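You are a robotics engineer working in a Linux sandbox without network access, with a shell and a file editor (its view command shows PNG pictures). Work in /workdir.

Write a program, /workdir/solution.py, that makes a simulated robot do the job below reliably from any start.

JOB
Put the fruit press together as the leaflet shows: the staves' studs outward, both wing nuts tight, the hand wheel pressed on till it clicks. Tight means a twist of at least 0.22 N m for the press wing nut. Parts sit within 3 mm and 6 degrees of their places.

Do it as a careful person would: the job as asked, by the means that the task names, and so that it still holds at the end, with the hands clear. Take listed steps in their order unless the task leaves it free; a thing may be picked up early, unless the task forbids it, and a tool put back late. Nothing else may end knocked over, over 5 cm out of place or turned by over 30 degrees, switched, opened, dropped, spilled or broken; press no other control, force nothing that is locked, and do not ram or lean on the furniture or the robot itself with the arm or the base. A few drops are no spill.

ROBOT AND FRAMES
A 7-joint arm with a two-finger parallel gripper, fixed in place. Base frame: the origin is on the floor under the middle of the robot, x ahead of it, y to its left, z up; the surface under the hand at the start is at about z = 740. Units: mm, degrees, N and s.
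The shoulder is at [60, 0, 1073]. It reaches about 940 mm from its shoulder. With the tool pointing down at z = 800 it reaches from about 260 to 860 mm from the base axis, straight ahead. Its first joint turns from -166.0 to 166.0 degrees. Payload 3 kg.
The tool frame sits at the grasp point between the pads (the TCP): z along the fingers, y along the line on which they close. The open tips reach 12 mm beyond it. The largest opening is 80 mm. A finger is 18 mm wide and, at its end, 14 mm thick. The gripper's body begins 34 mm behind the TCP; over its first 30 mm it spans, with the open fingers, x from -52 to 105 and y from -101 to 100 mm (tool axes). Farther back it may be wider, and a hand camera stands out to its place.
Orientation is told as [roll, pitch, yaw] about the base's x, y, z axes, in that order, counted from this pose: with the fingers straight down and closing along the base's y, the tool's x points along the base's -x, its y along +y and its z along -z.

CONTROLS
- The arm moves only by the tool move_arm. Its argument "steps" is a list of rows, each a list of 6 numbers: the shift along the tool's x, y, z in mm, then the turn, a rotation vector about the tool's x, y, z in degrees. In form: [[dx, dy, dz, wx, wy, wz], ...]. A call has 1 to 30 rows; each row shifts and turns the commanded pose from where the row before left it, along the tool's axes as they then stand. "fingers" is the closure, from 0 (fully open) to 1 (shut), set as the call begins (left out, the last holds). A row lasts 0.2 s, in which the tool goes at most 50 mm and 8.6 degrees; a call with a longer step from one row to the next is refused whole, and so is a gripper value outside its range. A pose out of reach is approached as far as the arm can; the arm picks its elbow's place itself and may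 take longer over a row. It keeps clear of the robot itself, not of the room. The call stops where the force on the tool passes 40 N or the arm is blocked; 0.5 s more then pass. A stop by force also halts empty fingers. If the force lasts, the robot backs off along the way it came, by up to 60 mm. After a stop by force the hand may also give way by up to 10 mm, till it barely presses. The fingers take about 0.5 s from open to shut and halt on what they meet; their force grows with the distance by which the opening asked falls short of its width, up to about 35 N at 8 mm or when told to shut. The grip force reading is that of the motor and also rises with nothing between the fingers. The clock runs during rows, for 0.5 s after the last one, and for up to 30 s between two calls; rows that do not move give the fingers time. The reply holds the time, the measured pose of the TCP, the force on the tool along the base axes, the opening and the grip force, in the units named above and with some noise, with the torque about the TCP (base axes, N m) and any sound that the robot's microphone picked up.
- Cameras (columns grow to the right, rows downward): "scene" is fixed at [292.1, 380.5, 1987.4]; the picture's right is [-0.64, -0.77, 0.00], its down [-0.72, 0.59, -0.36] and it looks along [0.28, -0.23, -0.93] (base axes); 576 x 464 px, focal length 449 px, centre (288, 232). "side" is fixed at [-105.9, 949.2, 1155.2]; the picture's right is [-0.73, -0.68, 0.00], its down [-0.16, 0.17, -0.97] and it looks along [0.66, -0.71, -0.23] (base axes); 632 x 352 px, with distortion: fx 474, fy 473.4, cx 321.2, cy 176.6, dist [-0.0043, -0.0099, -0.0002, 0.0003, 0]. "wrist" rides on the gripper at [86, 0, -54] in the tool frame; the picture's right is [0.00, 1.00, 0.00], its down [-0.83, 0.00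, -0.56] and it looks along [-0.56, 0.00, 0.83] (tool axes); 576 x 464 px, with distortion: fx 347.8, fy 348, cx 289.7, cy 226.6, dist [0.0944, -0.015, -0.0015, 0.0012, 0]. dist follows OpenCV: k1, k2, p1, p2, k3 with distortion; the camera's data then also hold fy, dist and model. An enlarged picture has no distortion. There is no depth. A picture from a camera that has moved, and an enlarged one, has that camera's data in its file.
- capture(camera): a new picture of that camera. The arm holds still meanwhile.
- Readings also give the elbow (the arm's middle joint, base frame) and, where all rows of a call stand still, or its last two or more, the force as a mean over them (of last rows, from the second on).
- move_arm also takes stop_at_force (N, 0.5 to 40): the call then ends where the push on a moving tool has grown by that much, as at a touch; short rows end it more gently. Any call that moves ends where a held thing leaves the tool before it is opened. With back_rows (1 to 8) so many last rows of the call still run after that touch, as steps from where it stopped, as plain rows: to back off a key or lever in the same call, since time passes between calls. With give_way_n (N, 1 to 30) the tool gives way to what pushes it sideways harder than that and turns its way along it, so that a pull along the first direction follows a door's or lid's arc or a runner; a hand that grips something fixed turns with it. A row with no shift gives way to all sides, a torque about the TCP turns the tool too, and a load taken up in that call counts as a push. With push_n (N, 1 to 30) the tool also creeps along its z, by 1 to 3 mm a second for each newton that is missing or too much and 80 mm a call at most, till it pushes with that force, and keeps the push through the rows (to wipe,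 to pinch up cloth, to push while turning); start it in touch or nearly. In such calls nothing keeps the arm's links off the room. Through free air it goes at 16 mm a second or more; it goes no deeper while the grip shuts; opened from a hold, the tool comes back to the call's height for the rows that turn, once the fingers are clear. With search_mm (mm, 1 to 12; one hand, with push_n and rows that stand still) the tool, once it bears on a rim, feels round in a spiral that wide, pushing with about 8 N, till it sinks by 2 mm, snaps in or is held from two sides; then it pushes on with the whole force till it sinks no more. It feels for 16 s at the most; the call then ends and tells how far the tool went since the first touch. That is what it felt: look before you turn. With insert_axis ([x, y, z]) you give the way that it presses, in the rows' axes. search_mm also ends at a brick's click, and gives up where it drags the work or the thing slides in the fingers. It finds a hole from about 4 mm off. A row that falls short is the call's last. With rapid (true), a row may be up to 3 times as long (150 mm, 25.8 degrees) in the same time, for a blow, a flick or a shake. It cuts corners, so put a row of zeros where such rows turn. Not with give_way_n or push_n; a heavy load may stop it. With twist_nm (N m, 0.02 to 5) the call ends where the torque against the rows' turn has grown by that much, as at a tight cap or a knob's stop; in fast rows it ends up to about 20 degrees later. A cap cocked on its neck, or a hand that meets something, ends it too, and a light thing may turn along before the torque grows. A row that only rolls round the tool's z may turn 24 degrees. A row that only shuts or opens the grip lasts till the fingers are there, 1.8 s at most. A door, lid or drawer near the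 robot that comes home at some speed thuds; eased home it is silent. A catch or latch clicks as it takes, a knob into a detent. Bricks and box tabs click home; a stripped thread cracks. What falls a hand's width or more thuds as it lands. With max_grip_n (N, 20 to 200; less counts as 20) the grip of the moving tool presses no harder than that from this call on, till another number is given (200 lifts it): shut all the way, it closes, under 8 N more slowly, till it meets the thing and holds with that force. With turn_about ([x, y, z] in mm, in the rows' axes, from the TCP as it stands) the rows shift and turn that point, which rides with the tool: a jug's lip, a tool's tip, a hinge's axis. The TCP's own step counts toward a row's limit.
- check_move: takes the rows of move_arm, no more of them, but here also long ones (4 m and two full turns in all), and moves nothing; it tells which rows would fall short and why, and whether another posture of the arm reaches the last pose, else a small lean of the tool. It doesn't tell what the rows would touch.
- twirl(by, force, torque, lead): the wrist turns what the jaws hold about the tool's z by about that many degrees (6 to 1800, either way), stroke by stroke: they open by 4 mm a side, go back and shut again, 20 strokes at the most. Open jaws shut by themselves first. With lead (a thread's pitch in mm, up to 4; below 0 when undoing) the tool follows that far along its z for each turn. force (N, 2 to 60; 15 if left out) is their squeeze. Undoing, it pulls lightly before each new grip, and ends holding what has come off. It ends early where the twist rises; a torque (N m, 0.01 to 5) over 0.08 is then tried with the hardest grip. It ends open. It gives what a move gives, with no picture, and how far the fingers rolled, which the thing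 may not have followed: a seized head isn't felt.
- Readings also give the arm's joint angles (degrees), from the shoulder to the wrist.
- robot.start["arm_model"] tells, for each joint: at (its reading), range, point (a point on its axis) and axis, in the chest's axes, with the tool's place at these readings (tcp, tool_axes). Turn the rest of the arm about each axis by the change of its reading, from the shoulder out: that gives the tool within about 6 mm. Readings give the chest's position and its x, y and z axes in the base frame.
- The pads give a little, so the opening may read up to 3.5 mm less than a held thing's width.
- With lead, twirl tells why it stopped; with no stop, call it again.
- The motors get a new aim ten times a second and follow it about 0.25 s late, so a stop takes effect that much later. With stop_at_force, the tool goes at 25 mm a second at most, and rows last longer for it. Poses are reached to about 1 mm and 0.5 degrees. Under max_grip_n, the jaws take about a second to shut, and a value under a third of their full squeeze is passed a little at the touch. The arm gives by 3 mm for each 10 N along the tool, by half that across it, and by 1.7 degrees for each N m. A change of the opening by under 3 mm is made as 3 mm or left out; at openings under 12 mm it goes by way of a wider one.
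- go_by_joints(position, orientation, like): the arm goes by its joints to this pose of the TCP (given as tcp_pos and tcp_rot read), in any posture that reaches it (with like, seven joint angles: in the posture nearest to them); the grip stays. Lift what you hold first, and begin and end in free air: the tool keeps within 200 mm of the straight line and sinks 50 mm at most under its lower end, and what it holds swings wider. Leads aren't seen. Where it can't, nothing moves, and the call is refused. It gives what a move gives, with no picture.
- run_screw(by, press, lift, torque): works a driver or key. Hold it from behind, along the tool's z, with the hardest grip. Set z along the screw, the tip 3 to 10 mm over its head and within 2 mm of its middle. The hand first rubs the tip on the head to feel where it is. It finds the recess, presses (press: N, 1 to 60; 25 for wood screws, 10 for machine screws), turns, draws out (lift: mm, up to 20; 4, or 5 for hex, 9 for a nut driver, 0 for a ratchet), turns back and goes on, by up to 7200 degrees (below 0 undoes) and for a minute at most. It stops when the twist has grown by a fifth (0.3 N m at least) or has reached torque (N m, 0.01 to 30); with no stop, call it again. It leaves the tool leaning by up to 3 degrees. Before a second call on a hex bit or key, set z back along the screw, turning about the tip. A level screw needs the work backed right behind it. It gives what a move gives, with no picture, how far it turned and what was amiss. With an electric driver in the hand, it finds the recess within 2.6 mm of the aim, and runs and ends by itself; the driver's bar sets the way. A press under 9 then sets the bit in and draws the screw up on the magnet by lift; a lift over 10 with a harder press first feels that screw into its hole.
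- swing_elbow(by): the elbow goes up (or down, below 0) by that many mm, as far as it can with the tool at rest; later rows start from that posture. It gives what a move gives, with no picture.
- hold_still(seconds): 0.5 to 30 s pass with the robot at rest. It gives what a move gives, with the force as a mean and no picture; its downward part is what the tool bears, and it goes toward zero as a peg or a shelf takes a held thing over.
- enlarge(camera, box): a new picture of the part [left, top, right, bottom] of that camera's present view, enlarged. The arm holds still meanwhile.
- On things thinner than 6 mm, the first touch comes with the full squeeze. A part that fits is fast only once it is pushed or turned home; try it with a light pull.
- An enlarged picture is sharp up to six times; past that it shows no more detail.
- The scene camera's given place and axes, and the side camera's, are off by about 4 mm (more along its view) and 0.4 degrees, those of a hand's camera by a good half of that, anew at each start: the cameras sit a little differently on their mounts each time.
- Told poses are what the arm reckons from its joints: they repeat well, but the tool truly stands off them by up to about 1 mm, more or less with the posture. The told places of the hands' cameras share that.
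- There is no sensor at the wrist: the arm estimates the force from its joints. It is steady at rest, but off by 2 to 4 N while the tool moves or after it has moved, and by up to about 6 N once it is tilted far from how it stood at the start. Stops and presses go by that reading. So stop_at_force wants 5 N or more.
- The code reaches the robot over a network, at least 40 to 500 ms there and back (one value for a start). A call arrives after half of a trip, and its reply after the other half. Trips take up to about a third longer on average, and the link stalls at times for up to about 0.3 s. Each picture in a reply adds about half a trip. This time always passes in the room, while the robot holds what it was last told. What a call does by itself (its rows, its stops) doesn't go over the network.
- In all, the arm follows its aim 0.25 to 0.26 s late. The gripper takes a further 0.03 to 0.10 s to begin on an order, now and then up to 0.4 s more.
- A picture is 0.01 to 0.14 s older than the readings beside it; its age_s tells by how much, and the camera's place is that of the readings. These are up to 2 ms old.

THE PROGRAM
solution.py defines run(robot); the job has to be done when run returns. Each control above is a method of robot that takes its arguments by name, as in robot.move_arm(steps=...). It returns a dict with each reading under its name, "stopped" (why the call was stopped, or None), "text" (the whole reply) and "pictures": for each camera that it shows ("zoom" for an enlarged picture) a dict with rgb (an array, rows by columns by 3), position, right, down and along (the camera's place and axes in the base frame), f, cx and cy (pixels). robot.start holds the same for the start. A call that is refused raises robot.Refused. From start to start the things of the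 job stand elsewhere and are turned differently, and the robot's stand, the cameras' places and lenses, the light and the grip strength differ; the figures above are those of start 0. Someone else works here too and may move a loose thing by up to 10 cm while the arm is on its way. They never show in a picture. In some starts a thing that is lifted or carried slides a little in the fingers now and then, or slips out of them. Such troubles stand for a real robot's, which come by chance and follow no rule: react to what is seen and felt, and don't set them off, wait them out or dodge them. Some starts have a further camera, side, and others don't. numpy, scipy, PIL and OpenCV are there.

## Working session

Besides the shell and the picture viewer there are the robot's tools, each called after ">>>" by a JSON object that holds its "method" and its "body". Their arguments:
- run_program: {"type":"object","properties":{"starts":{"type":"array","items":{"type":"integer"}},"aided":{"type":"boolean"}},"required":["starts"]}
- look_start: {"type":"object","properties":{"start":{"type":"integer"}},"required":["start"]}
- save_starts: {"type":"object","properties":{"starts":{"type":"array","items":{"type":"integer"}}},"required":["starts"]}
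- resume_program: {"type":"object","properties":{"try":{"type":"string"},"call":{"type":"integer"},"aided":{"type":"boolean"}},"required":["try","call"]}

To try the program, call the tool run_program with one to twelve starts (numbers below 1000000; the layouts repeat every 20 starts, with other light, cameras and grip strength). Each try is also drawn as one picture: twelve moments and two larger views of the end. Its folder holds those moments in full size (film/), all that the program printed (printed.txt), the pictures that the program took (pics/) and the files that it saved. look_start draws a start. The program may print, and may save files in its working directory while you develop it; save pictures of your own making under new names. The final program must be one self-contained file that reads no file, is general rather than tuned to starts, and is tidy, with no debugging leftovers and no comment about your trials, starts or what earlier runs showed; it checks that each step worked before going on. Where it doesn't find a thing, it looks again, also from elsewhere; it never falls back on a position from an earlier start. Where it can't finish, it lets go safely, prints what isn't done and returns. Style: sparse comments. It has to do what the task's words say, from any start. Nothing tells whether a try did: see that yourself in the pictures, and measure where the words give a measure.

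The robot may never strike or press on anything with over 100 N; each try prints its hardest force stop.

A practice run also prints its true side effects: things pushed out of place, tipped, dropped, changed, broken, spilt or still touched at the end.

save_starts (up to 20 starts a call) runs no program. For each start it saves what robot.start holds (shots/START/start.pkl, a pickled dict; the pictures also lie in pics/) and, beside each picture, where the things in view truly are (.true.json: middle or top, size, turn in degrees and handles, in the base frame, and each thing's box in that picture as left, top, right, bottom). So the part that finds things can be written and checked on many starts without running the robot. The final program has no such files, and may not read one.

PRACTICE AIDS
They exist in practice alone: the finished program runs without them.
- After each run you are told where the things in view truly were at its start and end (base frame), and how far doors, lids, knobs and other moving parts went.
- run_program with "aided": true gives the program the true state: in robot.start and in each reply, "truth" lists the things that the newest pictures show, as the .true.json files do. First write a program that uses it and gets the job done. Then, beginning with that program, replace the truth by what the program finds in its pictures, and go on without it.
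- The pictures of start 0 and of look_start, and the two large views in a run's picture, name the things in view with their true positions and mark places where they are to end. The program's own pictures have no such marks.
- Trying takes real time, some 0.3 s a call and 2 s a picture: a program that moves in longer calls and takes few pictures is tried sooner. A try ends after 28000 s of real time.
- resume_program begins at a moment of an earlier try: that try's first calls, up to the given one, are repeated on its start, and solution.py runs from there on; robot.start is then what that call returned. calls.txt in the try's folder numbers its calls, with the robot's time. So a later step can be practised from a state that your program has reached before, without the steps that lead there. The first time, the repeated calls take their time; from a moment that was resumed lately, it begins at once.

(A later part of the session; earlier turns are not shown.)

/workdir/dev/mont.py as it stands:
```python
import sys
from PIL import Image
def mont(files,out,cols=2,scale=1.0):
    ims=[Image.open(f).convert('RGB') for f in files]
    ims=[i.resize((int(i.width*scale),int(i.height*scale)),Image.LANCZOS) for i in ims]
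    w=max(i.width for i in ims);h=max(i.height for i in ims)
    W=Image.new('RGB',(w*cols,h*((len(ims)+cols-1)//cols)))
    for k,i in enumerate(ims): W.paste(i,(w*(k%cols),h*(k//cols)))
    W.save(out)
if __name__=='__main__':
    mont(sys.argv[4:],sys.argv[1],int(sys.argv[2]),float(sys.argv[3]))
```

>>> {"method": "run_program", "body": {"starts": [0,5,9]}}

```text
start 0: the program ran to its end; ended at 39 s after 36 calls; force stops 0; side effects: none; picture: runs/005_start0/film.png
truly, at the start (base frame, mm): stave ring middle [495.0, -81.0, 751.0], turned 162.0 degrees; basket stave middle [549.0, 504.0, 750.0], turned 173.0 degrees; basket stave middle [685.0, 609.0, 746.0], turned -154.0 degrees; basket stave middle [585.0, 426.0, 770.0], turned 102.0 degrees; basket stave middle [527.0, 342.0, 749.0], turned -59.0 degrees; basket stave middle [679.0, 274.0, 798.0], turned 30.0 degrees; basket stave middle [824.0, 187.0, 750.0], turned -58.0 degrees; basket stave middle [504.0, 122.0, 746.0], turned 173.0 degrees; basket stave middle [428.0, 316.0, 746.0], turned -25.0 degrees; basket hoop middle [774.0, -138.0, 749.0], turned 165.0 degrees; press yoke middle [812.0, 383.0, 789.0], turned -91.0 degrees; post sleeve middle [715.0, 435.0, 810.0], turned -90.0 degrees; post sleeve middle [715.0, 335.0, 810.0], turned -90.0 degrees; press wing nut middle [572.0, -377.0, 749.0], turned 149.0 degrees; press wing nut middle [537.0, -300.0, 749.0], turned 32.0 degrees; hand wheel middle [805.0, -337.0, 755.0], turned 32.0 degrees
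truly, at the end (base frame, mm): stave ring middle [495.0, -81.0, 751.0], turned 162.0 degrees; basket stave middle [549.0, 504.0, 750.0], turned 173.0 degrees; basket stave middle [685.0, 609.0, 746.0], turned -154.0 degrees; basket stave middle [585.0, 426.0, 770.0], turned 102.0 degrees; basket stave middle [527.0, 342.0, 749.0], turned -59.0 degrees; basket stave middle [679.0, 274.0, 798.0], turned 30.0 degrees; basket stave middle [824.0, 187.0, 750.0], turned -58.0 degrees; basket stave middle [504.0, 122.0, 746.0], turned 173.0 degrees; basket stave middle [428.0, 316.0, 746.0], turned -25.0 degrees; basket hoop middle [774.0, -138.0, 749.0], turned 165.0 degrees; press yoke middle [812.0, 383.0, 789.0], turned -91.0 degrees; post sleeve middle [715.0, 435.0, 810.0], turned -90.0 degrees; post sleeve middle [715.0, 335.0, 810.0], turned -90.0 degrees; press wing nut middle [572.0, -377.0, 749.0], turned 149.0 degrees; press wing nut middle [537.0, -300.0, 749.0], turned 32.0 degrees; hand wheel middle [805.0, -337.0, 755.0], turned 32.0 degrees
T0 1798474684.7620234
go [ 500    0 1100] err [0.2 0.1 0. ] [ 0.1  0.1 -0. ] F [-3.1, 2.1, -1.4] op 79.9 stop None [] t 3.0 clk 1.8
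go [ 668.2  100.  1020.1] err [0.4 0.1 0.8] [0.  0.  0.3] F [-2.7, 0.2, -0.3] op 79.9 stop None [] t 2.9 clk 3.6
go [ 690.    36.8 1012.6] err [-0.1 -0.8 -0.6] [ 0.  -0.3 -0.3] F [-2.9, 0.6, -1.8] op 79.9 stop None [] t 5.9 clk 7.2
go [791.1  82.2 998.1] err [-0.6  0.6 -0. ] [-0.1  0.1 -0.1] F [-1.8, 1.3, -1.1] op 79.9 stop None [] t 5.5 clk 10.5
go [654.9 196.4 998.1] err [ 31.9 -26.2   0.1] [ 0.2  0.1 27.5] F [-2.1, 1.4, -1.4] op 79.9 stop None [] t 6.7 clk 14.5
go [557.4 100.  944.8] err [129.4  70.4  53.4] [14.1 11.2 96.7] F [-2.4, 1.2, -1.3] op 79.9 stop None [] t 1.8 clk 15.8
go [631.4 -12.  995.1] err [ 55.3 182.4   3.1] [31.1 26.1 93.7] F [-2.4, 1.1, -1.3] op 79.9 stop None [] t 1.9 clk 17.1
go [581.2 -51.6 904.3] err [105.6 222.   93.9] [ 27.3  15.5 114.9] F [-2.4, 1.2, -1.4] op 79.9 stop None [] t 2.0 clk 18.5
go [673.4 100.  912.8] err [13.3 70.4 85.4] [-7.1 -7.4 97.3] F [-2.4, 1.2, -1.5] op 79.9 stop None [] t 2.0 clk 19.8
go [ 550  100 1100] err [ 136.8   70.4 -101.8] [ 0.6 -0.7 97.5] F [-2.4, 1.3, -1.3] op 79.9 stop None [] t 1.9 clk 21.2
go [ 710.9  365.2 1018.1] err [ -24.1 -194.8  -19.9] [  1.6   0.  107.5] F [-2.5, 1.3, -1.4] op 79.9 stop None [] t 1.8 clk 22.1
go [722.7 276.6 997. ] err [ -36.  -106.2    1.2] [ 15.1   3.7 146.8] F [-2.4, 1.2, -1.3] op 79.9 stop None [] t 2.3 clk 23.4
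go [699.2 330.4 919.3] err [ -12.5 -160.    78.9] [ 28.5  14.6 119.8] F [-2.5, 1.3, -1.3] op 79.9 stop None [] t 2.1 clk 24.7
go [685.2 456.2 952.7] err [   1.4 -284.3   45.8] [12.7 17.7 66.7] F [-3.9, 0.7, -1.7] op 79.9 stop None [] t 2.8 clk 26.1
go [696.9 335.  983.5] err [ -10.3 -163.1   14.9] [-2.7 -3.7 97.6] F [-3.8, 0.7, -1.6] op 79.9 stop None [] t 2.3 clk 27.4
go [612.7 329.6 926.2] err [  73.9 -157.7   72.2] [ 8.4 13.8 57.1] F [-3.8, 0.7, -1.7] op 79.9 stop None [] t 2.0 clk 28.7
go [623.2 241.8 895.2] err [ 63.4 -69.9 103.2] [ 24.3  10.9 125.7] F [-3.8, 0.6, -1.8] op 79.9 stop None [] t 2.2 clk 30.1
go [689.6 213.9 919.1] err [-0.2 -0.5 -0.6] [ 0.2  0.4 -0.1] F [-2.5, 1.3, -2.8] op 79.9 stop None [] t 8.9 clk 35.4
go [ 619.5  372.5 1010.1] err [-0.5 -0.4  0.5] [-0.1  0.1 -0.1] F [-2.6, 0.1, -1.8] op 79.9 stop None [] t 5.6 clk 38.7
T1 1798474779.4936364

start 5: the program ran to its end; ended at 46 s after 31 calls; force stops 0; side effects: none; picture: runs/005_start5/film.png
truly, at the start (base frame, mm): stave ring middle [396.0, -82.0, 751.0], turned 81.0 degrees; basket stave middle [733.0, 363.0, 748.0], turned 10.0 degrees; basket stave middle [425.0, 120.0, 746.0], turned 59.0 degrees; basket stave middle [854.0, 91.0, 746.0], turned 14.0 degrees; basket stave middle [555.0, 194.0, 747.0], turned -7.0 degrees; basket stave middle [507.0, 472.0, 756.0], turned 118.0 degrees; basket stave middle [628.0, 211.0, 761.0], turned 175.0 degrees; basket stave middle [706.0, 523.0, 750.0], turned 163.0 degrees; basket stave middle [542.0, 544.0, 749.0], turned 158.0 degrees; basket hoop middle [778.0, -134.0, 749.0], turned -90.0 degrees; press yoke middle [825.0, 370.0, 789.0], turned -90.0 degrees; post sleeve middle [690.0, 461.0, 810.0], turned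 -92.0 degrees; post sleeve middle [687.0, 361.0, 810.0], turned -92.0 degrees; press wing nut middle [535.0, -301.0, 749.0], turned -73.0 degrees; press wing nut middle [535.0, 20.0, 749.0], turned 54.0 degrees; hand wheel middle [754.0, -412.0, 755.0], turned 168.0 degrees
truly, at the end (base frame, mm): stave ring middle [396.0, -82.0, 751.0], turned 81.0 degrees; basket stave middle [733.0, 363.0, 748.0], turned 10.0 degrees; basket stave middle [425.0, 120.0, 746.0], turned 59.0 degrees; basket stave middle [854.0, 91.0, 746.0], turned 14.0 degrees; basket stave middle [555.0, 194.0, 747.0], turned -7.0 degrees; basket stave middle [507.0, 472.0, 756.0], turned 118.0 degrees; basket stave middle [628.0, 211.0, 761.0], turned 175.0 degrees; basket stave middle [706.0, 523.0, 750.0], turned 163.0 degrees; basket stave middle [542.0, 544.0, 749.0], turned 158.0 degrees; basket hoop middle [778.0, -134.0, 749.0], turned -90.0 degrees; press yoke middle [825.0, 370.0, 789.0], turned -90.0 degrees; post sleeve middle [690.0, 461.0, 810.0], turned -92.0 degrees; post sleeve middle [687.0, 361.0, 810.0], turned -92.0 degrees; press wing nut middle [535.0, -301.0, 749.0], turned -73.0 degrees; press wing nut middle [535.0, 20.0, 749.0], turned 54.0 degrees; hand wheel middle [754.0, -412.0, 755.0], turned 168.0 degrees
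T0 1798474684.0261996
go [437.1 -82.  882.4] err [-0.6  0.6 -0. ] [0.2 0.  0.2] F [0.5, -0.4, -1.6] op 80.1 stop None [] t 3.2 clk 1.8
go [ 396.  -121.4  882.9] err [ 0.1 -0.4  0.3] [ 0.1 -0.2 -0.1] F [1.0, 1.7, 1.0] op 80.1 stop None [] t 5.8 clk 5.3
go [457.1 -82.  874.1] err [ 1.1 -0.2 -0.7] [ 0.  -0.1  0.2] F [-0.3, 0.5, 0.9] op 80.1 stop None [] t 5.8 clk 8.8
go [389.7 -76.8 869.7] err [33.6 -1.6  2. ] [ 1.3 -4.1 70.3] F [-1.2, 0.2, 1.4] op 80.1 stop None [] t 10.4 clk 14.8
go [ 570.1 -301.   820.7] err [-146.1  223.3   51. ] [-22.1 -13.1 108.2] F [-1.3, 0.0, 1.3] op 80.1 stop None [] t 2.0 clk 16.0
go [ 525.8 -270.8  822.3] err [-101.   192.7   49.4] [14.3 21.3 35.3] F [-1.4, 0.1, 1.2] op 80.1 stop None [] t 1.9 clk 17.2
go [ 498.9 -312.   819.2] err [-72.6 234.2  52.6] [ 34.3  21.2 123.2] F [-1.0, 0.2, 0.7] op 80.1 stop None [] t 2.0 clk 18.4
go [ 542.4 -325.1  824.8] err [-1.5 -0.5 -0.6] [-0.1 -0.2  0.5] F [-1.1, 0.9, 1.0] op 80.1 stop None [] t 7.8 clk 23.0
go [ 711.5 -392.2  860. ] err [0.2 1.5 1.5] [ 0.  -0.3  0. ] F [0.4, 2.2, 1.0] op 80.1 stop None [] t 8.7 clk 27.5
go [ 647.2 -402.7  850.3] err [ 0.2 -0.1  0.2] [-0.2 -0.  -0.6] F [1.5, 3.1, 1.3] op 80.1 stop None [] t 3.1 clk 29.3
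go [ 729.8 -134.   915.6] err [ 0.7 -0.9  0.2] [-0.   0.1  0.5] F [-0.6, 0.6, 0.5] op 80.1 stop None [] t 4.1 clk 31.7
go [712.5 -55.9 889.1] err [-0.3 -0.5 -0.1] [-0.3 -0.1 -0.1] F [1.8, 1.1, 0.4] op 80.1 stop None [] t 4.1 clk 34.1
go [ 550    0 1100] err [1.1 0.  1. ] [ 0.2 -0.2  0. ] F [0.4, -0.1, -0.4] op 80.1 stop None [] t 4.5 clk 36.5
go [576.8 194.  862.9] err [-1.5  1.3 -0.6] [-0.1  0.4  0. ] F [0.2, -0.1, -0.8] op 80.1 stop None [] t 4.1 clk 38.8
go [527.1 145.6 850.5] err [ 0.   0.2 -0.1] [-0.1 -0.1 -0.4] F [0.7, 2.8, 1.8] op 80.1 stop None [] t 4.5 clk 41.7
go [499.2 226.2 845.2] err [-0.2  0.1  0.6] [0.3 0.2 0.3] F [0.9, 3.3, 0.1] op 80.1 stop None [] t 6.3 clk 45.5
T1 1798474787.7093043

start 9: the program ran to its end; ended at 42 s after 33 calls; force stops 0; side effects: none; picture: runs/005_start9/film.png
truly, at the start (base frame, mm): stave ring middle [506.0, 92.0, 751.0], turned 95.0 degrees; basket stave middle [552.0, 469.0, 755.0], turned -4.0 degrees; basket stave middle [727.0, 309.0, 748.0], turned 96.0 degrees; basket stave middle [449.0, 234.0, 746.0], turned 180.0 degrees; basket stave middle [552.0, 412.0, 765.0], turned -19.0 degrees; basket stave middle [385.0, 466.0, 746.0], turned -28.0 degrees; basket stave middle [534.0, 305.0, 747.0], turned 50.0 degrees; basket stave middle [688.0, 609.0, 746.0], turned -73.0 degrees; basket stave middle [874.0, 222.0, 746.0], turned 102.0 degrees; basket hoop middle [780.0, -122.0, 749.0], turned -1.0 degrees; press yoke middle [825.0, 420.0, 789.0], turned -90.0 degrees; post sleeve middle [715.0, 485.0, 810.0], turned -90.0 degrees; post sleeve middle [715.0, 385.0, 810.0], turned -90.0 degrees; press wing nut middle [627.0, -223.0, 749.0], turned 179.0 degrees; press wing nut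 middle [644.0, -294.0, 749.0], turned -52.0 degrees; hand wheel middle [590.0, -77.0, 755.0], turned -134.0 degrees
truly, at the end (base frame, mm): stave ring middle [506.0, 92.0, 751.0], turned 95.0 degrees; basket stave middle [552.0, 469.0, 755.0], turned -4.0 degrees; basket stave middle [727.0, 309.0, 748.0], turned 96.0 degrees; basket stave middle [449.0, 234.0, 746.0], turned 180.0 degrees; basket stave middle [552.0, 412.0, 765.0], turned -19.0 degrees; basket stave middle [385.0, 466.0, 746.0], turned -28.0 degrees; basket stave middle [534.0, 305.0, 747.0], turned 50.0 degrees; basket stave middle [688.0, 609.0, 746.0], turned -73.0 degrees; basket stave middle [874.0, 222.0, 746.0], turned 102.0 degrees; basket hoop middle [780.0, -122.0, 749.0], turned -1.0 degrees; press yoke middle [825.0, 420.0, 789.0], turned -90.0 degrees; post sleeve middle [715.0, 485.0, 810.0], turned -90.0 degrees; post sleeve middle [715.0, 385.0, 810.0], turned -90.0 degrees; press wing nut middle [627.0, -223.0, 749.0], turned 179.0 degrees; press wing nut middle [644.0, -294.0, 749.0], turned -52.0 degrees; hand wheel middle [590.0, -77.0, 755.0], turned -134.0 degrees
  0 900] err [0.3 1.7 0.5] [0. 0. 0.] F [-1.9, -0.3, -0.3] op 79.9 stop None [] t 5.5 clk 3.2
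[2, 0, 0] [ 2.3 -0.8 -0.2] [502.6, 0.9, 900.3] [0.0, 0.0, 0.0] [-1.5, 0.7, 0.2] 4.0
[0, 0, 0] [-0.1  0.1  0.1] [502.5, 1.0, 900.4] [0.0, 0.0, 0.0] [-1.4, 0.8, 0.2] 5.6
[0, 0, 0] [0. 0. 0.] [502.5, 1.0, 900.4] [0.0, 0.0, 0.0] [-1.5, 0.8, 0.3] 6.5
[0.5, 0, 0] [ 0.5 -0.9 -0.1] [503.0, 0.1, 900.3] [0.0, 0.0, 0.0] [-0.6, 1.7, -0.2] 7.4
[0.5, 0, 0] [0. 0. 0.] [503.0, 0.1, 900.3] [0.0, 0.0, 0.0] [-0.5, 1.7, -0.2] 8.2
[0.5, 0, 0] [1.  0.5 0. ] [504.0, 0.6, 900.3] [0.0, 0.0, 0.0] [-1.5, 0.5, -0.1] 9.1
[-0.5, 0, 0] [-0.8 -0.5 -0.3] [503.2, 0.1, 900.0] [0.0, 0.0, 0.0] [-1.5, 0.2, 0.2] 10.0
[-0.5, 0, 0] [0.  0.  0.1] [503.2, 0.1, 900.1] [0.0, 0.0, 0.0] [-1.6, 0.2, 0.3] 10.8
[0, 1, 0] [-0.8  0.9  0.1] [502.4, 1.0, 900.2] [0.0, 0.0, 0.0] [-1.1, 0.8, -0.3] 11.7
[0, 0, 1] [0.4 0.  1.1] [502.8, 1.0, 901.3] [0.0, 0.0, 0.0] [0.0, 1.5, 0.1] 12.6
[0, 0, -1] [-0.3 -0.1 -1.1] [502.5, 0.9, 900.2] [0.0, 0.0, 0.0] [-1.3, 1.0, 0.7] 13.4
[0, -1, 0] [ 0.7 -1.   0.2] [503.2, -0.1, 900.4] [0.0, 0.0, 0.0] [-2.0, 0.2, 0.7] 14.3
[10, 0, 0] [ 9.8  0.2 -0.9] [513.0, 0.1, 899.5] [0.0, 0.0, 0.0] [-2.0, 0.9, 0.6] 15.2
[-10, 0, 0] [-10.6   0.2   0.4] [502.4, 0.3, 899.9] [0.0, -0.1, 0.0] [1.2, 0.5, -0.4] 16.1
[0, 0, 10] [ 0.2  0.2 10. ] [502.6, 0.5, 909.9] [0.0, 0.0, 0.0] [-0.3, 0.8, 1.0] 16.9
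[0, 0, -10] [ 0.5 -0.3 -9.7] [503.1, 0.2, 900.2] [0.0, 0.0, 0.0] [-0.6, 1.1, 1.1] 17.8
[503.1, 0.1, 900.1] [0.0, 0.0, 0.0] [-0.8, 1.6, 1.3] 19.5
[503.1, 0.1, 900.0] [0.0, 0.0, 0.0] [-0.9, 1.5, 1.3] 21.1
[449.9, -0.4, 1000.2] [-0.1, 0.1, 150.3] [39.0, -28.1, -39.5, 152.3, -22.3, 52.0, -133.2] 25.1 7.788720369338989
[449.9, -0.5, 1000.3] [45.2, 0.1, 0.0] [-28.3, -12.8, 10.3, 146.9, 47.5, 71.8, -45.0] 28.0 6.1556854248046875
[449.5, -0.2, 1000.3] [79.8, 0.1, 89.8] [-3.7, 30.1, 4.1, 99.7, -0.4, 130.1, -88.1] 30.3 5.48745584487915
[450.4, -0.3, 999.8] [-0.1, 0.0, -0.2] [-20.0, -23.2, 20.3, 152.8, 10.2, 49.6, -7.7] 33.0 5.808953285217285
clock: 33.0
tcp_pos: [450.4, -0.3, 999.8]
tcp_rot: [-0.1, 0.0, -0.2]
force: [0.0, 1.1, -0.6]
wrist_torque: [-0.08, 0.14, 0.26]
opening: 79.9
gripper_force: 0.0
joint angles: [-20.0, -23.2, 20.3, 152.8, 10.2, 49.6, -7.7]
elbow: [19.9, 45.0, 1394.2]
chest position: [-0.1, -0.0, 1073.0]
chest axes: [[1.0, 0.0, 0.0], [0.0, 1.0, 0.0], [0.0, 0.0, 1.0]]
0.5 40.0 0.0 34.1
0.55 35.9 0.0 35.7
0.52 38.9 0.1 36.6
0.9 8.1 0.0 37.7
0.88 8.1 0.0 38.6
1 0.0 32.7 39.7
0 79.9 0.1 41.2
T1 1798474769.20665
```

```bash
cd /workdir; ls runs; grep -h '^T[01]' runs/00[5-7]*/printed.txt; cut -c1-150 runs/*start9/printed.txt
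```

```text
002_start0
003_start0
004_start0
005_start0
005_start5
005_start9
T0 1798474684.7620234
T1 1798474779.4936364
T0 1798474684.0261996
T1 1798474787.7093043
T0 1798474684.0278487
T1 1798474769.20665
T0 1798474684.0278487
go [500   0 900] err [0.3 1.7 0.5] [0. 0. 0.] F [-1.9, -0.3, -0.3] op 79.9 stop None [] t 5.5 clk 3.2
[2, 0, 0] [ 2.3 -0.8 -0.2] [502.6, 0.9, 900.3] [0.0, 0.0, 0.0] [-1.5, 0.7, 0.2] 4.0
[0, 0, 0] [-0.1  0.1  0.1] [502.5, 1.0, 900.4] [0.0, 0.0, 0.0] [-1.4, 0.8, 0.2] 5.6
[0, 0, 0] [0. 0. 0.] [502.5, 1.0, 900.4] [0.0, 0.0, 0.0] [-1.5, 0.8, 0.3] 6.5
[0.5, 0, 0] [ 0.5 -0.9 -0.1] [503.0, 0.1, 900.3] [0.0, 0.0, 0.0] [-0.6, 1.7, -0.2] 7.4
[0.5, 0, 0] [0. 0. 0.] [503.0, 0.1, 900.3] [0.0, 0.0, 0.0] [-0.5, 1.7, -0.2] 8.2
[0.5, 0, 0] [1.  0.5 0. ] [504.0, 0.6, 900.3] [0.0, 0.0, 0.0] [-1.5, 0.5, -0.1] 9.1
[-0.5, 0, 0] [-0.8 -0.5 -0.3] [503.2, 0.1, 900.0] [0.0, 0.0, 0.0] [-1.5, 0.2, 0.2] 10.0
[-0.5, 0, 0] [0.  0.  0.1] [503.2, 0.1, 900.1] [0.0, 0.0, 0.0] [-1.6, 0.2, 0.3] 10.8
[0, 1, 0] [-0.8  0.9  0.1] [502.4, 1.0, 900.2] [0.0, 0.0, 0.0] [-1.1, 0.8, -0.3] 11.7
[0, 0, 1] [0.4 0.  1.1] [502.8, 1.0, 901.3] [0.0, 0.0, 0.0] [0.0, 1.5, 0.1] 12.6
[0, 0, -1] [-0.3 -0.1 -1.1] [502.5, 0.9, 900.2] [0.0, 0.0, 0.0] [-1.3, 1.0, 0.7] 13.4
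[0, -1, 0] [ 0.7 -1.   0.2] [503.2, -0.1, 900.4] [0.0, 0.0, 0.0] [-2.0, 0.2, 0.7] 14.3
[10, 0, 0] [ 9.8  0.2 -0.9] [513.0, 0.1, 899.5] [0.0, 0.0, 0.0] [-2.0, 0.9, 0.6] 15.2
[-10, 0, 0] [-10.6   0.2   0.4] [502.4, 0.3, 899.9] [0.0, -0.1, 0.0] [1.2, 0.5, -0.4] 16.1
[0, 0, 10] [ 0.2  0.2 10. ] [502.6, 0.5, 909.9] [0.0, 0.0, 0.0] [-0.3, 0.8, 1.0] 16.9
[0, 0, -10] [ 0.5 -0.3 -9.7] [503.1, 0.2, 900.2] [0.0, 0.0, 0.0] [-0.6, 1.1, 1.1] 17.8
[503.1, 0.1, 900.1] [0.0, 0.0, 0.0] [-0.8, 1.6, 1.3] 19.5
[503.1, 0.1, 900.0] [0.0, 0.0, 0.0] [-0.9, 1.5, 1.3] 21.1
[449.9, -0.4, 1000.2] [-0.1, 0.1, 150.3] [39.0, -28.1, -39.5, 152.3, -22.3, 52.0, -133.2] 25.1 7.788720369338989
[449.9, -0.5, 1000.3] [45.2, 0.1, 0.0] [-28.3, -12.8, 10.3, 146.9, 47.5, 71.8, -45.0] 28.0 6.1556854248046875
[449.5, -0.2, 1000.3] [79.8, 0.1, 89.8] [-3.7, 30.1, 4.1, 99.7, -0.4, 130.1, -88.1] 30.3 5.48745584487915
[450.4, -0.3, 999.8] [-0.1, 0.0, -0.2] [-20.0, -23.2, 20.3, 152.8, 10.2, 49.6, -7.7] 33.0 5.808953285217285
clock: 33.0
tcp_pos: [450.4, -0.3, 999.8]
tcp_rot: [-0.1, 0.0, -0.2]
force: [0.0, 1.1, -0.6]
wrist_torque: [-0.08, 0.14, 0.26]
opening: 79.9
gripper_force: 0.0
joint angles: [-20.0, -23.2, 20.3, 152.8, 10.2, 49.6, -7.7]
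elbow: [19.9, 45.0, 1394.2]
chest position: [-0.1, -0.0, 1073.0]
chest axes: [[1.0, 0.0, 0.0], [0.0, 1.0, 0.0], [0.0, 0.0, 1.0]]
0.5 40.0 0.0 34.1
0.55 35.9 0.0 35.7
0.52 38.9 0.1 36.6
0.9 8.1 0.0 37.7
0.88 8.1 0.0 38.6
1 0.0 32.7 39.7
0 79.9 0.1 41.2
T1 1798474769.20665
```

```bash
cd /workdir/runs; ls 005_start0/pics 005_start5/pics 005_start9/pics | grep png | tr '\n' ' '; python3 ../dev/mont.py /tmp/a.png 3 1 005_start5/pics/{002,004,006,016,018,020,022,024,031}_zoom.png;  python3 ../dev/mont.py /tmp/b.png 3 1 005_start0/pics/{003,005,034}_zoom.png 005_start9/pics/*zoom.png
```

```text
000_scene.png 000_side.png 000_wrist.png 003_zoom.png 006_zoom.png 008_zoom.png 011_zoom.png 013_zoom.png 015_zoom.png 017_zoom.png 020_zoom.png 023_zoom.png 025_zoom.png 027_zoom.png 030_zoom.png 032_zoom.png 034_zoom.png 037_zoom.png 040_zoom.png 042_zoom.png 000_scene.png 000_side.png 000_wrist.png 002_zoom.png 005_zoom.png 007_zoom.png 010_zoom.png 012_zoom.png 014_zoom.png 016_zoom.png 019_zoom.png 021_zoom.png 024_zoom.png 026_zoom.png 028_zoom.png 032_zoom.png 035_zoom.png 037_zoom.png 000_scene.png 000_side.png 000_wrist.png 031_zoom.png 038_zoom.png 040_zoom.png Traceback (most recent call last):
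  File "/workdir/runs/../dev/mont.py", line 11, in <module>
    mont(sys.argv[4:],sys.argv[1],int(sys.argv[2]),float(sys.argv[3]))
    ~~~~^^^^^^^^^^^^^^^^^^^^^^^^^^^^^^^^^^^^^^^^^^^^^^^^^^^^^^^^^^^^^^
  File "/workdir/runs/../dev/mont.py", line 4, in mont
    ims=[Image.open(f).convert('RGB') for f in files]
         ~~~~~~~~~~^^^
    fp = builtins.open(filename, "rb")
FileNotFoundError: [Errno 2] No such file or directory: '005_start5/pics/004_zoom.png'
Traceback (most recent call last):
  File "/workdir/runs/../dev/mont.py", line 11, in <module>
    mont(sys.argv[4:],sys.argv[1],int(sys.argv[2]),float(sys.argv[3]))
    ~~~~^^^^^^^^^^^^^^^^^^^^^^^^^^^^^^^^^^^^^^^^^^^^^^^^^^^^^^^^^^^^^^
  File "/workdir/runs/../dev/mont.py", line 4, in mont
    ims=[Image.open(f).convert('RGB') for f in files]
         ~~~~~~~~~~^^^
FileNotFoundError: [Errno 2] No such file or directory: '005_start0/pics/005_zoom.png'
```

View /tmp/a.png

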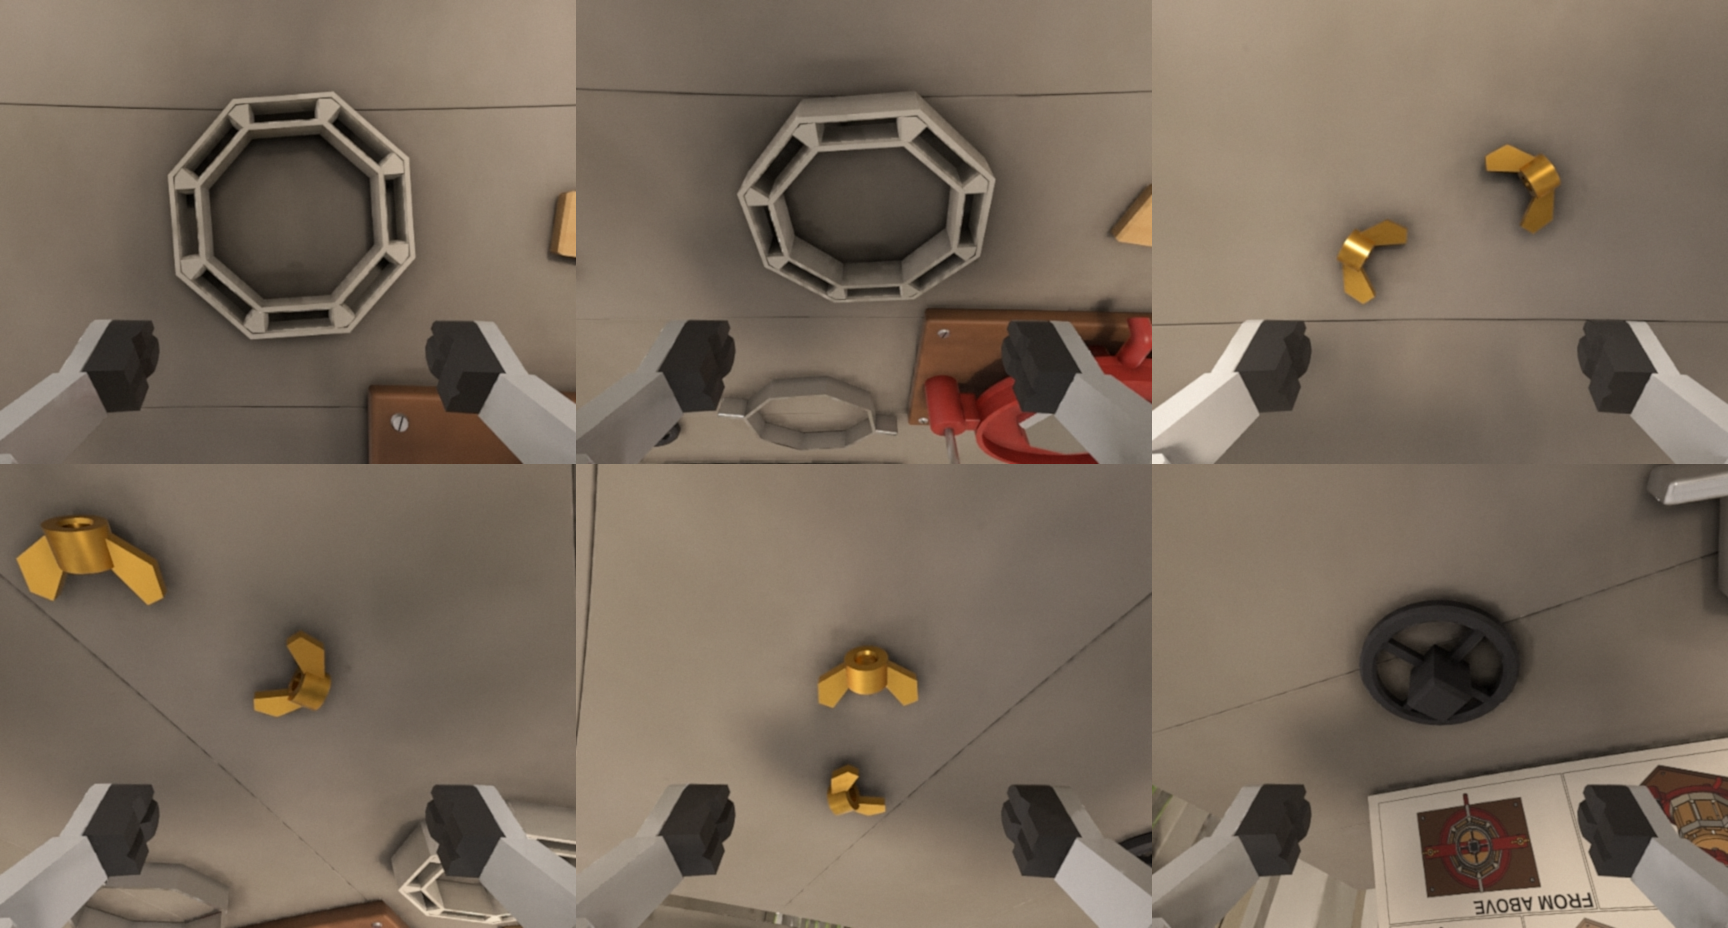

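View /tmp/b.png

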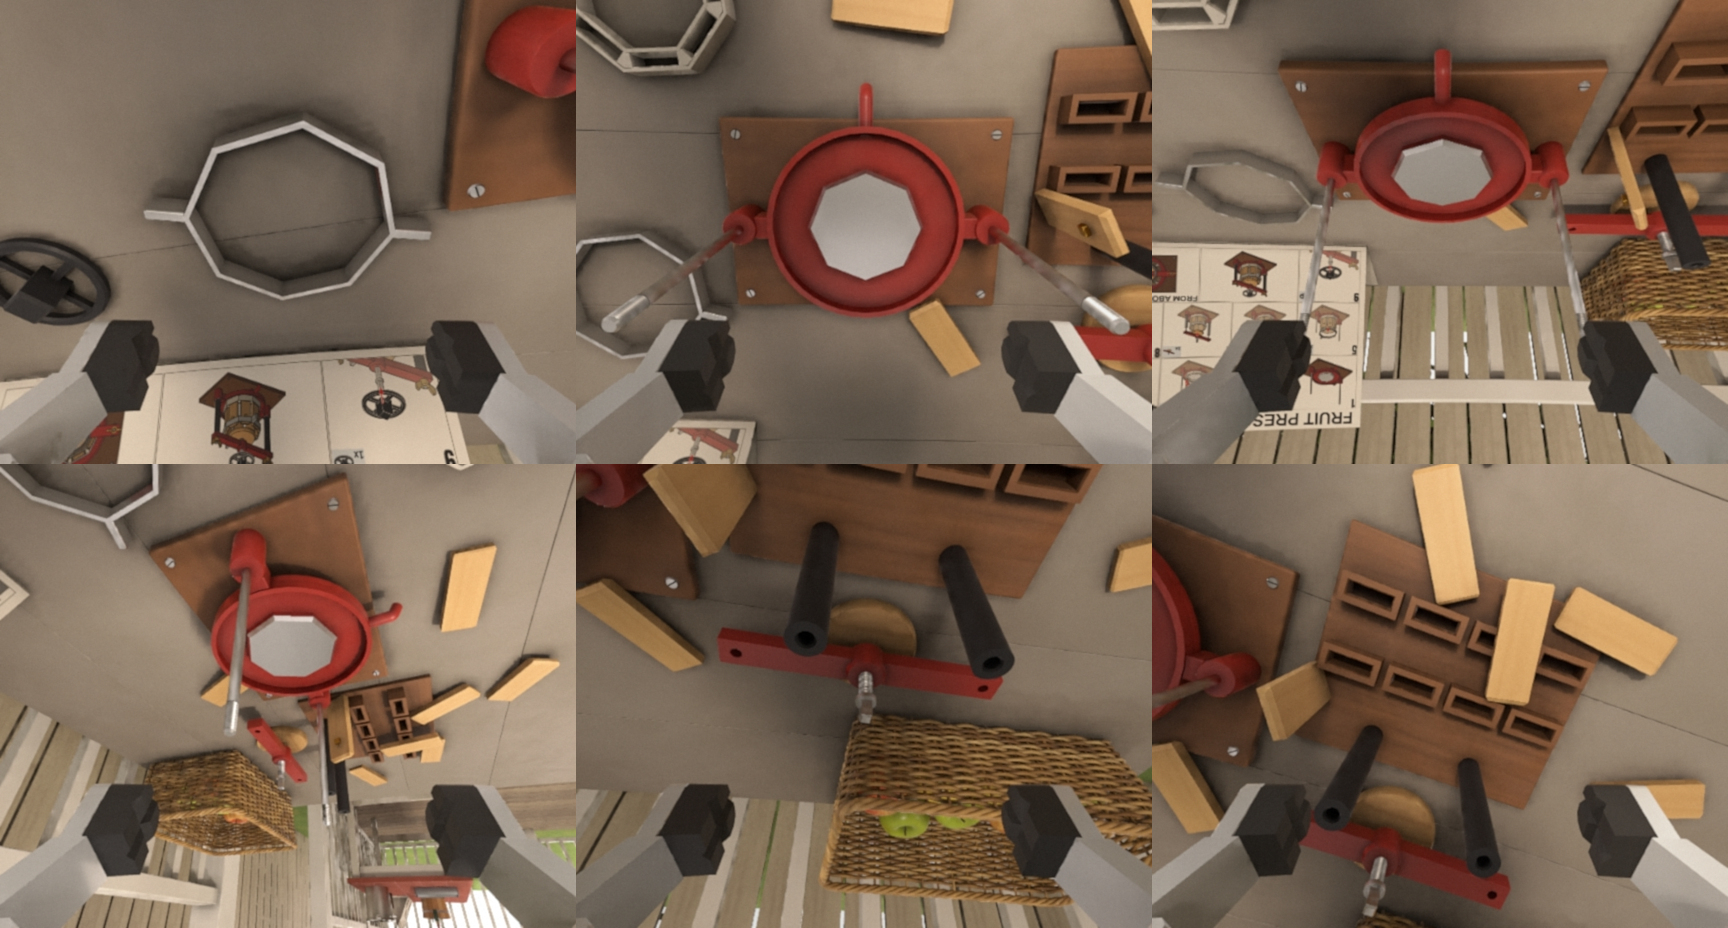

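```bash
cd /workdir; cat > dev/p1_geom.py <<'E'
import itertools

import cv2
import numpy as np
from scipy import ndimage
from scipy.spatial import ConvexHull, cKDTree
from scipy.spatial.transform import Rotation

X, Y, Z = np.eye(3)
DOWN = np.diag([-1.0, 1.0, -1.0])


# ---------------------------------------------------------------- geometry

def rot(vector):
    return Rotation.from_rotvec(np.radians(vector)).as_matrix()


def rotvec(R):
    return np.degrees(Rotation.from_matrix(R).as_rotvec())


def pose(p=(0, 0, 0), R=np.eye(3)):
    T = np.eye(4)
    T[:3, :3], T[:3, 3] = R, p
    return T


def turn(vector):
    return pose(R=rot(vector))


def flat(x, y, z, yaw):
    return pose((x, y, z), rot(Z * yaw))


def inv(T):
    return pose(-T[:3, :3].T @ T[:3, 3], T[:3, :3].T)


def apply(T, points):
    return np.asarray(points, float) @ T[:3, :3].T + T[:3, 3]


def moved(T, shift):
    return pose(T[:3, 3] + shift, T[:3, :3])


def norm(v):
    return np.linalg.norm(v, axis=-1)


def unit(v):
    return v / np.maximum(norm(v), 1e-9)[..., None]


def heading(v):
    return np.degrees(np.arctan2(v[1], v[0]))


def toward(angle):
    return np.array([np.cos(np.radians(angle)), np.sin(np.radians(angle)), 0.0])


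def wrap(angle, period=360.0):
    return (angle + period / 2) % period - period / 2


def angle_between(a, b):
    return np.degrees(np.arccos(np.clip(unit(a) @ unit(b), -1, 1)))


def align(a, b):
    """The smallest rotation that takes direction a to direction b."""
    return rot(unit(np.cross(a, b)) * angle_between(a, b))


def gap(A, B):
    return norm(A[:3, 3] - B[:3, 3]), norm(rotvec(A[:3, :3].T @ B[:3, :3]))


def line(A, B, step=40.0, swing=8.0):
    """Poses after A, up to B."""
    w = rotvec(B[:3, :3] @ A[:3, :3].T)
    n = int(max(1, np.ceil(norm(B[:3, 3] - A[:3, 3]) / step), np.ceil(norm(w) / swing)))
    return [pose(A[:3, 3] + (B[:3, 3] - A[:3, 3]) * k / n, rot(w * k / n) @ A[:3, :3]) for k in range(1, n + 1)]
E
cat > dev/arm0.py <<'E'
class Kin:
    def __init__(self, start):
        m = start["arm_model"]
        chest = pose(start["chest position"], np.array(start["chest axes"]).T)
        self.at = np.array(m["at"], float)
        self.low, self.high = np.array(m["range"], float).T
        self.points = apply(chest, m["point"])
        self.axes = unit(np.array(m["axis"]) @ chest[:3, :3].T)
        self.tool = chest @ pose(m["tcp"], np.array(m["tool_axes"]).T)
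        self.cross = np.array([np.cross(np.eye(3), a) for a in self.axes])

    def forward(self, q):
        n = len(q)
        R, t = np.tile(np.eye(3), (n, 1, 1)), np.zeros((n, 3))
        points, axes = np.empty((n, 7, 3)), np.empty((n, 7, 3))
        a = np.radians(q - self.at)[:, :, None, None]
        steps = np.eye(3) + np.sin(a) * self.cross + (1 - np.cos(a)) * (self.cross @ self.cross)
        for i in range(7):
            points[:, i], axes[:, i] = R @ self.points[i] + t, R @ self.axes[i]
            R = R @ steps[:, i]
            t = points[:, i] - R @ self.points[i]
        return R @ self.tool[:3, :3], R @ self.tool[:3, 3] + t, points, axes

    def solve(self, q, goals, rounds=4):
        for k in range(rounds + 1):
            R, p, points, axes = self.forward(q)
            e = np.hstack([(goals[:, :3, 3] - p) / 300, Rotation.from_matrix(goals[:, :3, :3] @ R.transpose(0, 2, 1)).as_rotvec()])
            if k == rounds:
                return q, norm(e) * 300
            J = np.concatenate([np.cross(axes, p[:, None] - points) / 300, axes], axis=2)
            dq = np.degrees((J @ np.linalg.solve(J.transpose(0, 2, 1) @ J + 1e-3 * np.eye(6), e[..., None]))[..., 0])
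            dq /= np.maximum(1, np.abs(dq).max(axis=1) / 20)[:, None]
            q = np.clip(q + dq, self.low, self.high)


def read_pose(d):
    return pose(d["tcp_pos"], Rotation.from_euler("xyz", d["tcp_rot"], degrees=True).as_matrix() @ DOWN)


class Arm0:
    def __init__(self, robot):
        self.robot = robot; self.kin = Kin(robot.start); self.take(robot.start); self.aim = self.pose; self.log=[]
    def take(self, d):
        self.d = d; self.pose = read_pose(d); self.q = np.array(d["joint angles"]); return d
    def send(self, poses, **k):
        for i in range(0, len(poses), 30):
            rows = []; q0=self.q
            for T in poses[i:i+30]:
                D = inv(self.aim) @ T
                rows.append([float(v) for v in (*D[:3, 3], *rotvec(D[:3, :3]))]); self.aim = T
            d = self.take(self.robot.move_arm(steps=rows, **k))
            self.log.append((q0,poses[i:i+30],self.q,self.pose,d['text']))
            if d["stopped"] or "out of reach" in d["text"]:
                self.aim = self.pose; break
        return d
    def split(self, T):
        tilt = align(-Z, T[:3, 2])
        return rotvec(tilt), heading((tilt.T @ T[:3, :3] @ DOWN)[:, 0])
    def go(self, B, **k):
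        A = self.aim
        (ta, ya), (tb, yb) = self.split(A), self.split(B)
        best=None
        for dy in (wrap(yb - ya), wrap(yb - ya) - 360 * np.sign(wrap(yb - ya))):
            n = int(max(1, np.ceil(gap(A, B)[0] / 45), np.ceil((abs(dy) + norm(tb - ta)) / 8.2)))
            path = [pose(A[:3, 3] + (B[:3, 3] - A[:3, 3]) * s, rot(ta + (tb - ta) * s) @ rot(Z * (ya + dy * s)) @ DOWN) for s in np.arange(1, n + 1) / n]
            q = self.q[None]; worst = 0
            for T in path:
                q, e = self.kin.solve(q, T[None]); worst = max(worst, e[0])
            if worst < 3:
                d=self.send(path, **k); return d
        print("unreachable", np.round(B[:3, 3]))
    def view(self, target, dist, yaw, tilt):
        R = rot(Z * yaw) @ rot(Y * (34 - tilt)) @ DOWN
        return self.go(pose(np.array(target, float) - R @ (np.array([-.56, 0, .83]) * dist + [86, 0, -54]), R))
E
cat dev/p1_geom.py dev/arm0.py > solution.py; cat >> solution.py <<'E'
import pickle,os
def run(robot):
    a=Arm0(robot)
    def v(name,t,dist,yaw,tilt,size):
        if a.view(t,dist,yaw,tilt) is None: return
        h=min(232,size/2/dist*348)
        p=robot.enlarge(camera='wrist',box=[290-h*1.24,227-h*.975,290+h*1.23,227+h*.975])['pictures']['zoom']
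        shots.append((name,p,a.pose))
    shots=[]
    s=robot.start['tcp_pos'][0]
    H=lambda x,y: a.go(pose((x,y,1100),DOWN))
    if abs(s-425)<1:
        H(500,0)
        for yaw,tilt in ((0,15),(90,25),(170,35),(-70,35),(0,50)): v('base',[690,100,780],330,yaw,tilt,290)
        v('post',[690,-12,930],170,0,70,60)
        v('post',[690,-12,930],170,40,50,60)
        v('foot',[690,-12,790],250,20,60,90)
        H(550,50)
        v('boss',[690,100,780],250,0,25,150)
        H(550,100)
        v('yoke',[812,383,800],330,10,35,230)
        v('yoke',[812,383,800],330,50,45,230)
        v('spindle',[812,383,810],260,25,60,90)
        v('yoke',[812,383,800],300,-30,55,230)
        v('sleeve',[715,335,870],200,0,30,50)
        v('stave',[679,274,800],260,-60,45,130)
        v('stave',[679,274,800],220,30,55,130)
        v('stave',[679,274,800],260,100,45,130)
        v('rack',[640,380,770],330,20,15,280)
        v('rack',[640,380,770],330,-50,45,280)
    else:
        for yaw,tilt in ((0,0),(90,35),(180,45),(-40,25)): v('ring',[396,-82,755],220,yaw,tilt,165)
        H(500,-200)
        for yaw,tilt in ((0,5),(-73,55),(17,60),(107,50)): v('nut',[535,-301,750],160,yaw,tilt,55)
        H(500,-200)
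        v('wheel',[754,-412,755],200,-25,45,100)
        v('wheel',[754,-412,755],230,-5,65,100)
        v('wheel',[754,-412,755],230,-60,45,100)
        v('hoop',[778,-134,750],260,0,30,210)
        v('hoop',[778,-134,750],260,-50,50,210)
        H(550,0)
        v('stave',[555,194,750],200,0,10,120)
        v('stave',[555,194,750],200,60,50,120)
        v('stave',[555,194,750],200,-30,55,120)
    pickle.dump((shots,a.log),open('meas.pkl','wb'))
    print(os.getcwd())
E
```

```text
(no output)
```

>>> {"method": "run_program", "body": {"starts": [0,5]}}

```text
start 0: the program ran to its end; ended at 66 s after 41 calls; force stops 0; side effects: none; picture: runs/006_start0/film.png
truly, at the start (base frame, mm): stave ring middle [495.0, -81.0, 751.0], turned 162.0 degrees; basket stave middle [549.0, 504.0, 750.0], turned 173.0 degrees; basket stave middle [685.0, 609.0, 746.0], turned -154.0 degrees; basket stave middle [585.0, 426.0, 770.0], turned 102.0 degrees; basket stave middle [527.0, 342.0, 749.0], turned -59.0 degrees; basket stave middle [679.0, 274.0, 798.0], turned 30.0 degrees; basket stave middle [824.0, 187.0, 750.0], turned -58.0 degrees; basket stave middle [504.0, 122.0, 746.0], turned 173.0 degrees; basket stave middle [428.0, 316.0, 746.0], turned -25.0 degrees; basket hoop middle [774.0, -138.0, 749.0], turned 165.0 degrees; press yoke middle [812.0, 383.0, 789.0], turned -91.0 degrees; post sleeve middle [715.0, 435.0, 810.0], turned -90.0 degrees; post sleeve middle [715.0, 335.0, 810.0], turned -90.0 degrees; press wing nut middle [572.0, -377.0, 749.0], turned 149.0 degrees; press wing nut middle [537.0, -300.0, 749.0], turned 32.0 degrees; hand wheel middle [805.0, -337.0, 755.0], turned 32.0 degrees
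truly, at the end (base frame, mm): stave ring middle [495.0, -81.0, 751.0], turned 162.0 degrees; basket stave middle [549.0, 504.0, 750.0], turned 173.0 degrees; basket stave middle [685.0, 609.0, 746.0], turned -154.0 degrees; basket stave middle [585.0, 426.0, 770.0], turned 102.0 degrees; basket stave middle [527.0, 342.0, 749.0], turned -59.0 degrees; basket stave middle [679.0, 274.0, 798.0], turned 30.0 degrees; basket stave middle [824.0, 187.0, 750.0], turned -58.0 degrees; basket stave middle [504.0, 122.0, 746.0], turned 173.0 degrees; basket stave middle [428.0, 316.0, 746.0], turned -25.0 degrees; basket hoop middle [774.0, -138.0, 749.0], turned 165.0 degrees; press yoke middle [812.0, 383.0, 789.0], turned -91.0 degrees; post sleeve middle [715.0, 435.0, 810.0], turned -90.0 degrees; post sleeve middle [715.0, 335.0, 810.0], turned -90.0 degrees; press wing nut middle [572.0, -377.0, 749.0], turned 149.0 degrees; press wing nut middle [537.0, -300.0, 749.0], turned 32.0 degrees; hand wheel middle [805.0, -337.0, 755.0], turned 32.0 degrees
/workdir/runs/006_start0

start 5: the program ran to its end; ended at 55 s after 29 calls; force stops 0; side effects: none; picture: runs/006_start5/film.png
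truly, at the start (base frame, mm): stave ring middle [396.0, -82.0, 751.0], turned 81.0 degrees; basket stave middle [733.0, 363.0, 748.0], turned 10.0 degrees; basket stave middle [425.0, 120.0, 746.0], turned 59.0 degrees; basket stave middle [854.0, 91.0, 746.0], turned 14.0 degrees; basket stave middle [555.0, 194.0, 747.0], turned -7.0 degrees; basket stave middle [507.0, 472.0, 756.0], turned 118.0 degrees; basket stave middle [628.0, 211.0, 761.0], turned 175.0 degrees; basket stave middle [706.0, 523.0, 750.0], turned 163.0 degrees; basket stave middle [542.0, 544.0, 749.0], turned 158.0 degrees; basket hoop middle [778.0, -134.0, 749.0], turned -90.0 degrees; press yoke middle [825.0, 370.0, 789.0], turned -90.0 degrees; post sleeve middle [690.0, 461.0, 810.0], turned -92.0 degrees; post sleeve middle [687.0, 361.0, 810.0], turned -92.0 degrees; press wing nut middle [535.0, -301.0, 749.0], turned -73.0 degrees; press wing nut middle [535.0, 20.0, 749.0], turned 54.0 degrees; hand wheel middle [754.0, -412.0, 755.0], turned 168.0 degrees
truly, at the end (base frame, mm): stave ring middle [396.0, -82.0, 751.0], turned 81.0 degrees; basket stave middle [733.0, 363.0, 748.0], turned 10.0 degrees; basket stave middle [425.0, 120.0, 746.0], turned 59.0 degrees; basket stave middle [854.0, 91.0, 746.0], turned 14.0 degrees; basket stave middle [555.0, 194.0, 747.0], turned -7.0 degrees; basket stave middle [507.0, 472.0, 756.0], turned 118.0 degrees; basket stave middle [628.0, 211.0, 761.0], turned 175.0 degrees; basket stave middle [706.0, 523.0, 750.0], turned 163.0 degrees; basket stave middle [542.0, 544.0, 749.0], turned 158.0 degrees; basket hoop middle [778.0, -134.0, 749.0], turned -90.0 degrees; press yoke middle [825.0, 370.0, 789.0], turned -90.0 degrees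; post sleeve middle [690.0, 461.0, 810.0], turned -92.0 degrees; post sleeve middle [687.0, 361.0, 810.0], turned -92.0 degrees; press wing nut middle [535.0, -301.0, 749.0], turned -73.0 degrees; press wing nut middle [535.0, 20.0, 749.0], turned 54.0 degrees; hand wheel middle [754.0, -412.0, 755.0], turned 168.0 degrees
unreachable [ 712. -392.  860.]
unreachable [ 647. -403.  850.]
unreachable [ 720. -353.  881.]
/workdir/runs/006_start5
```

```bash
cd /workdir; find . -name meas.pkl; ls runs/006_start0
```

```text
./runs/006_start5/meas.pkl
./runs/006_start0/meas.pkl
calls.txt
film
film.png
meas.pkl
pics
printed.txt
solution.py
```

```bash
cd /workdir; cat > dev/util.py <<'E'
import numpy as np, cv2, pickle, json, glob, os
from PIL import Image
def sheet(ims,out,cols=3,scale=1.0,labels=None):
    ims=[np.clip(np.asarray(i),0,255).astype(np.uint8) for i in ims]
    ims=[cv2.resize(i if i.ndim==3 else np.dstack([i]*3),None,fx=scale,fy=scale,interpolation=cv2.INTER_AREA if scale<1 else cv2.INTER_CUBIC) for i in ims]
    h=max(i.shape[0] for i in ims);w=max(i.shape[1] for i in ims)
    W=np.zeros((h*((len(ims)+cols-1)//cols),w*cols,3),np.uint8)
    for k,i in enumerate(ims):
        i=i.copy()
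        if labels is not None: cv2.putText(i,str(labels[k]),(4,16),0,.5,(0,255,255),1,cv2.LINE_AA)
        W[h*(k//cols):h*(k//cols)+i.shape[0],w*(k%cols):w*(k%cols)+i.shape[1]]=i
    Image.fromarray(W).save(out)
def loadpic(png):
    d=json.load(open(png[:-4]+'.json')); d['rgb']=np.array(Image.open(png).convert('RGB')); return d
E
python3 - <<'E'
import sys; sys.path.insert(0,'dev')
from util import *
s0,l0=pickle.load(open('runs/006_start0/meas.pkl','rb')); s5,l5=pickle.load(open('runs/006_start5/meas.pkl','rb'))
print([(i,s[0]) for i,s in enumerate(s0)],[(i,s[0]) for i,s in enumerate(s5)])
k=[4,5,6,7,8,9,11,13,15]
sheet([s0[i][1]['rgb'] for i in k],'/tmp/m1.png',labels=k)
k=[0,2,4,5,6,7,8,10,11]
sheet([s5[i][1]['rgb'] for i in k],'/tmp/m2.png',labels=k)
E
```

```text
[(0, 'base'), (1, 'base'), (2, 'base'), (3, 'base'), (4, 'base'), (5, 'post'), (6, 'post'), (7, 'foot'), (8, 'boss'), (9, 'yoke'), (10, 'yoke'), (11, 'spindle'), (12, 'yoke'), (13, 'sleeve'), (14, 'stave'), (15, 'stave'), (16, 'stave'), (17, 'rack'), (18, 'rack')] [(0, 'ring'), (1, 'ring'), (2, 'ring'), (3, 'ring'), (4, 'nut'), (5, 'nut'), (6, 'nut'), (7, 'nut'), (8, 'hoop'), (9, 'hoop'), (10, 'stave'), (11, 'stave'), (12, 'stave')]
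```

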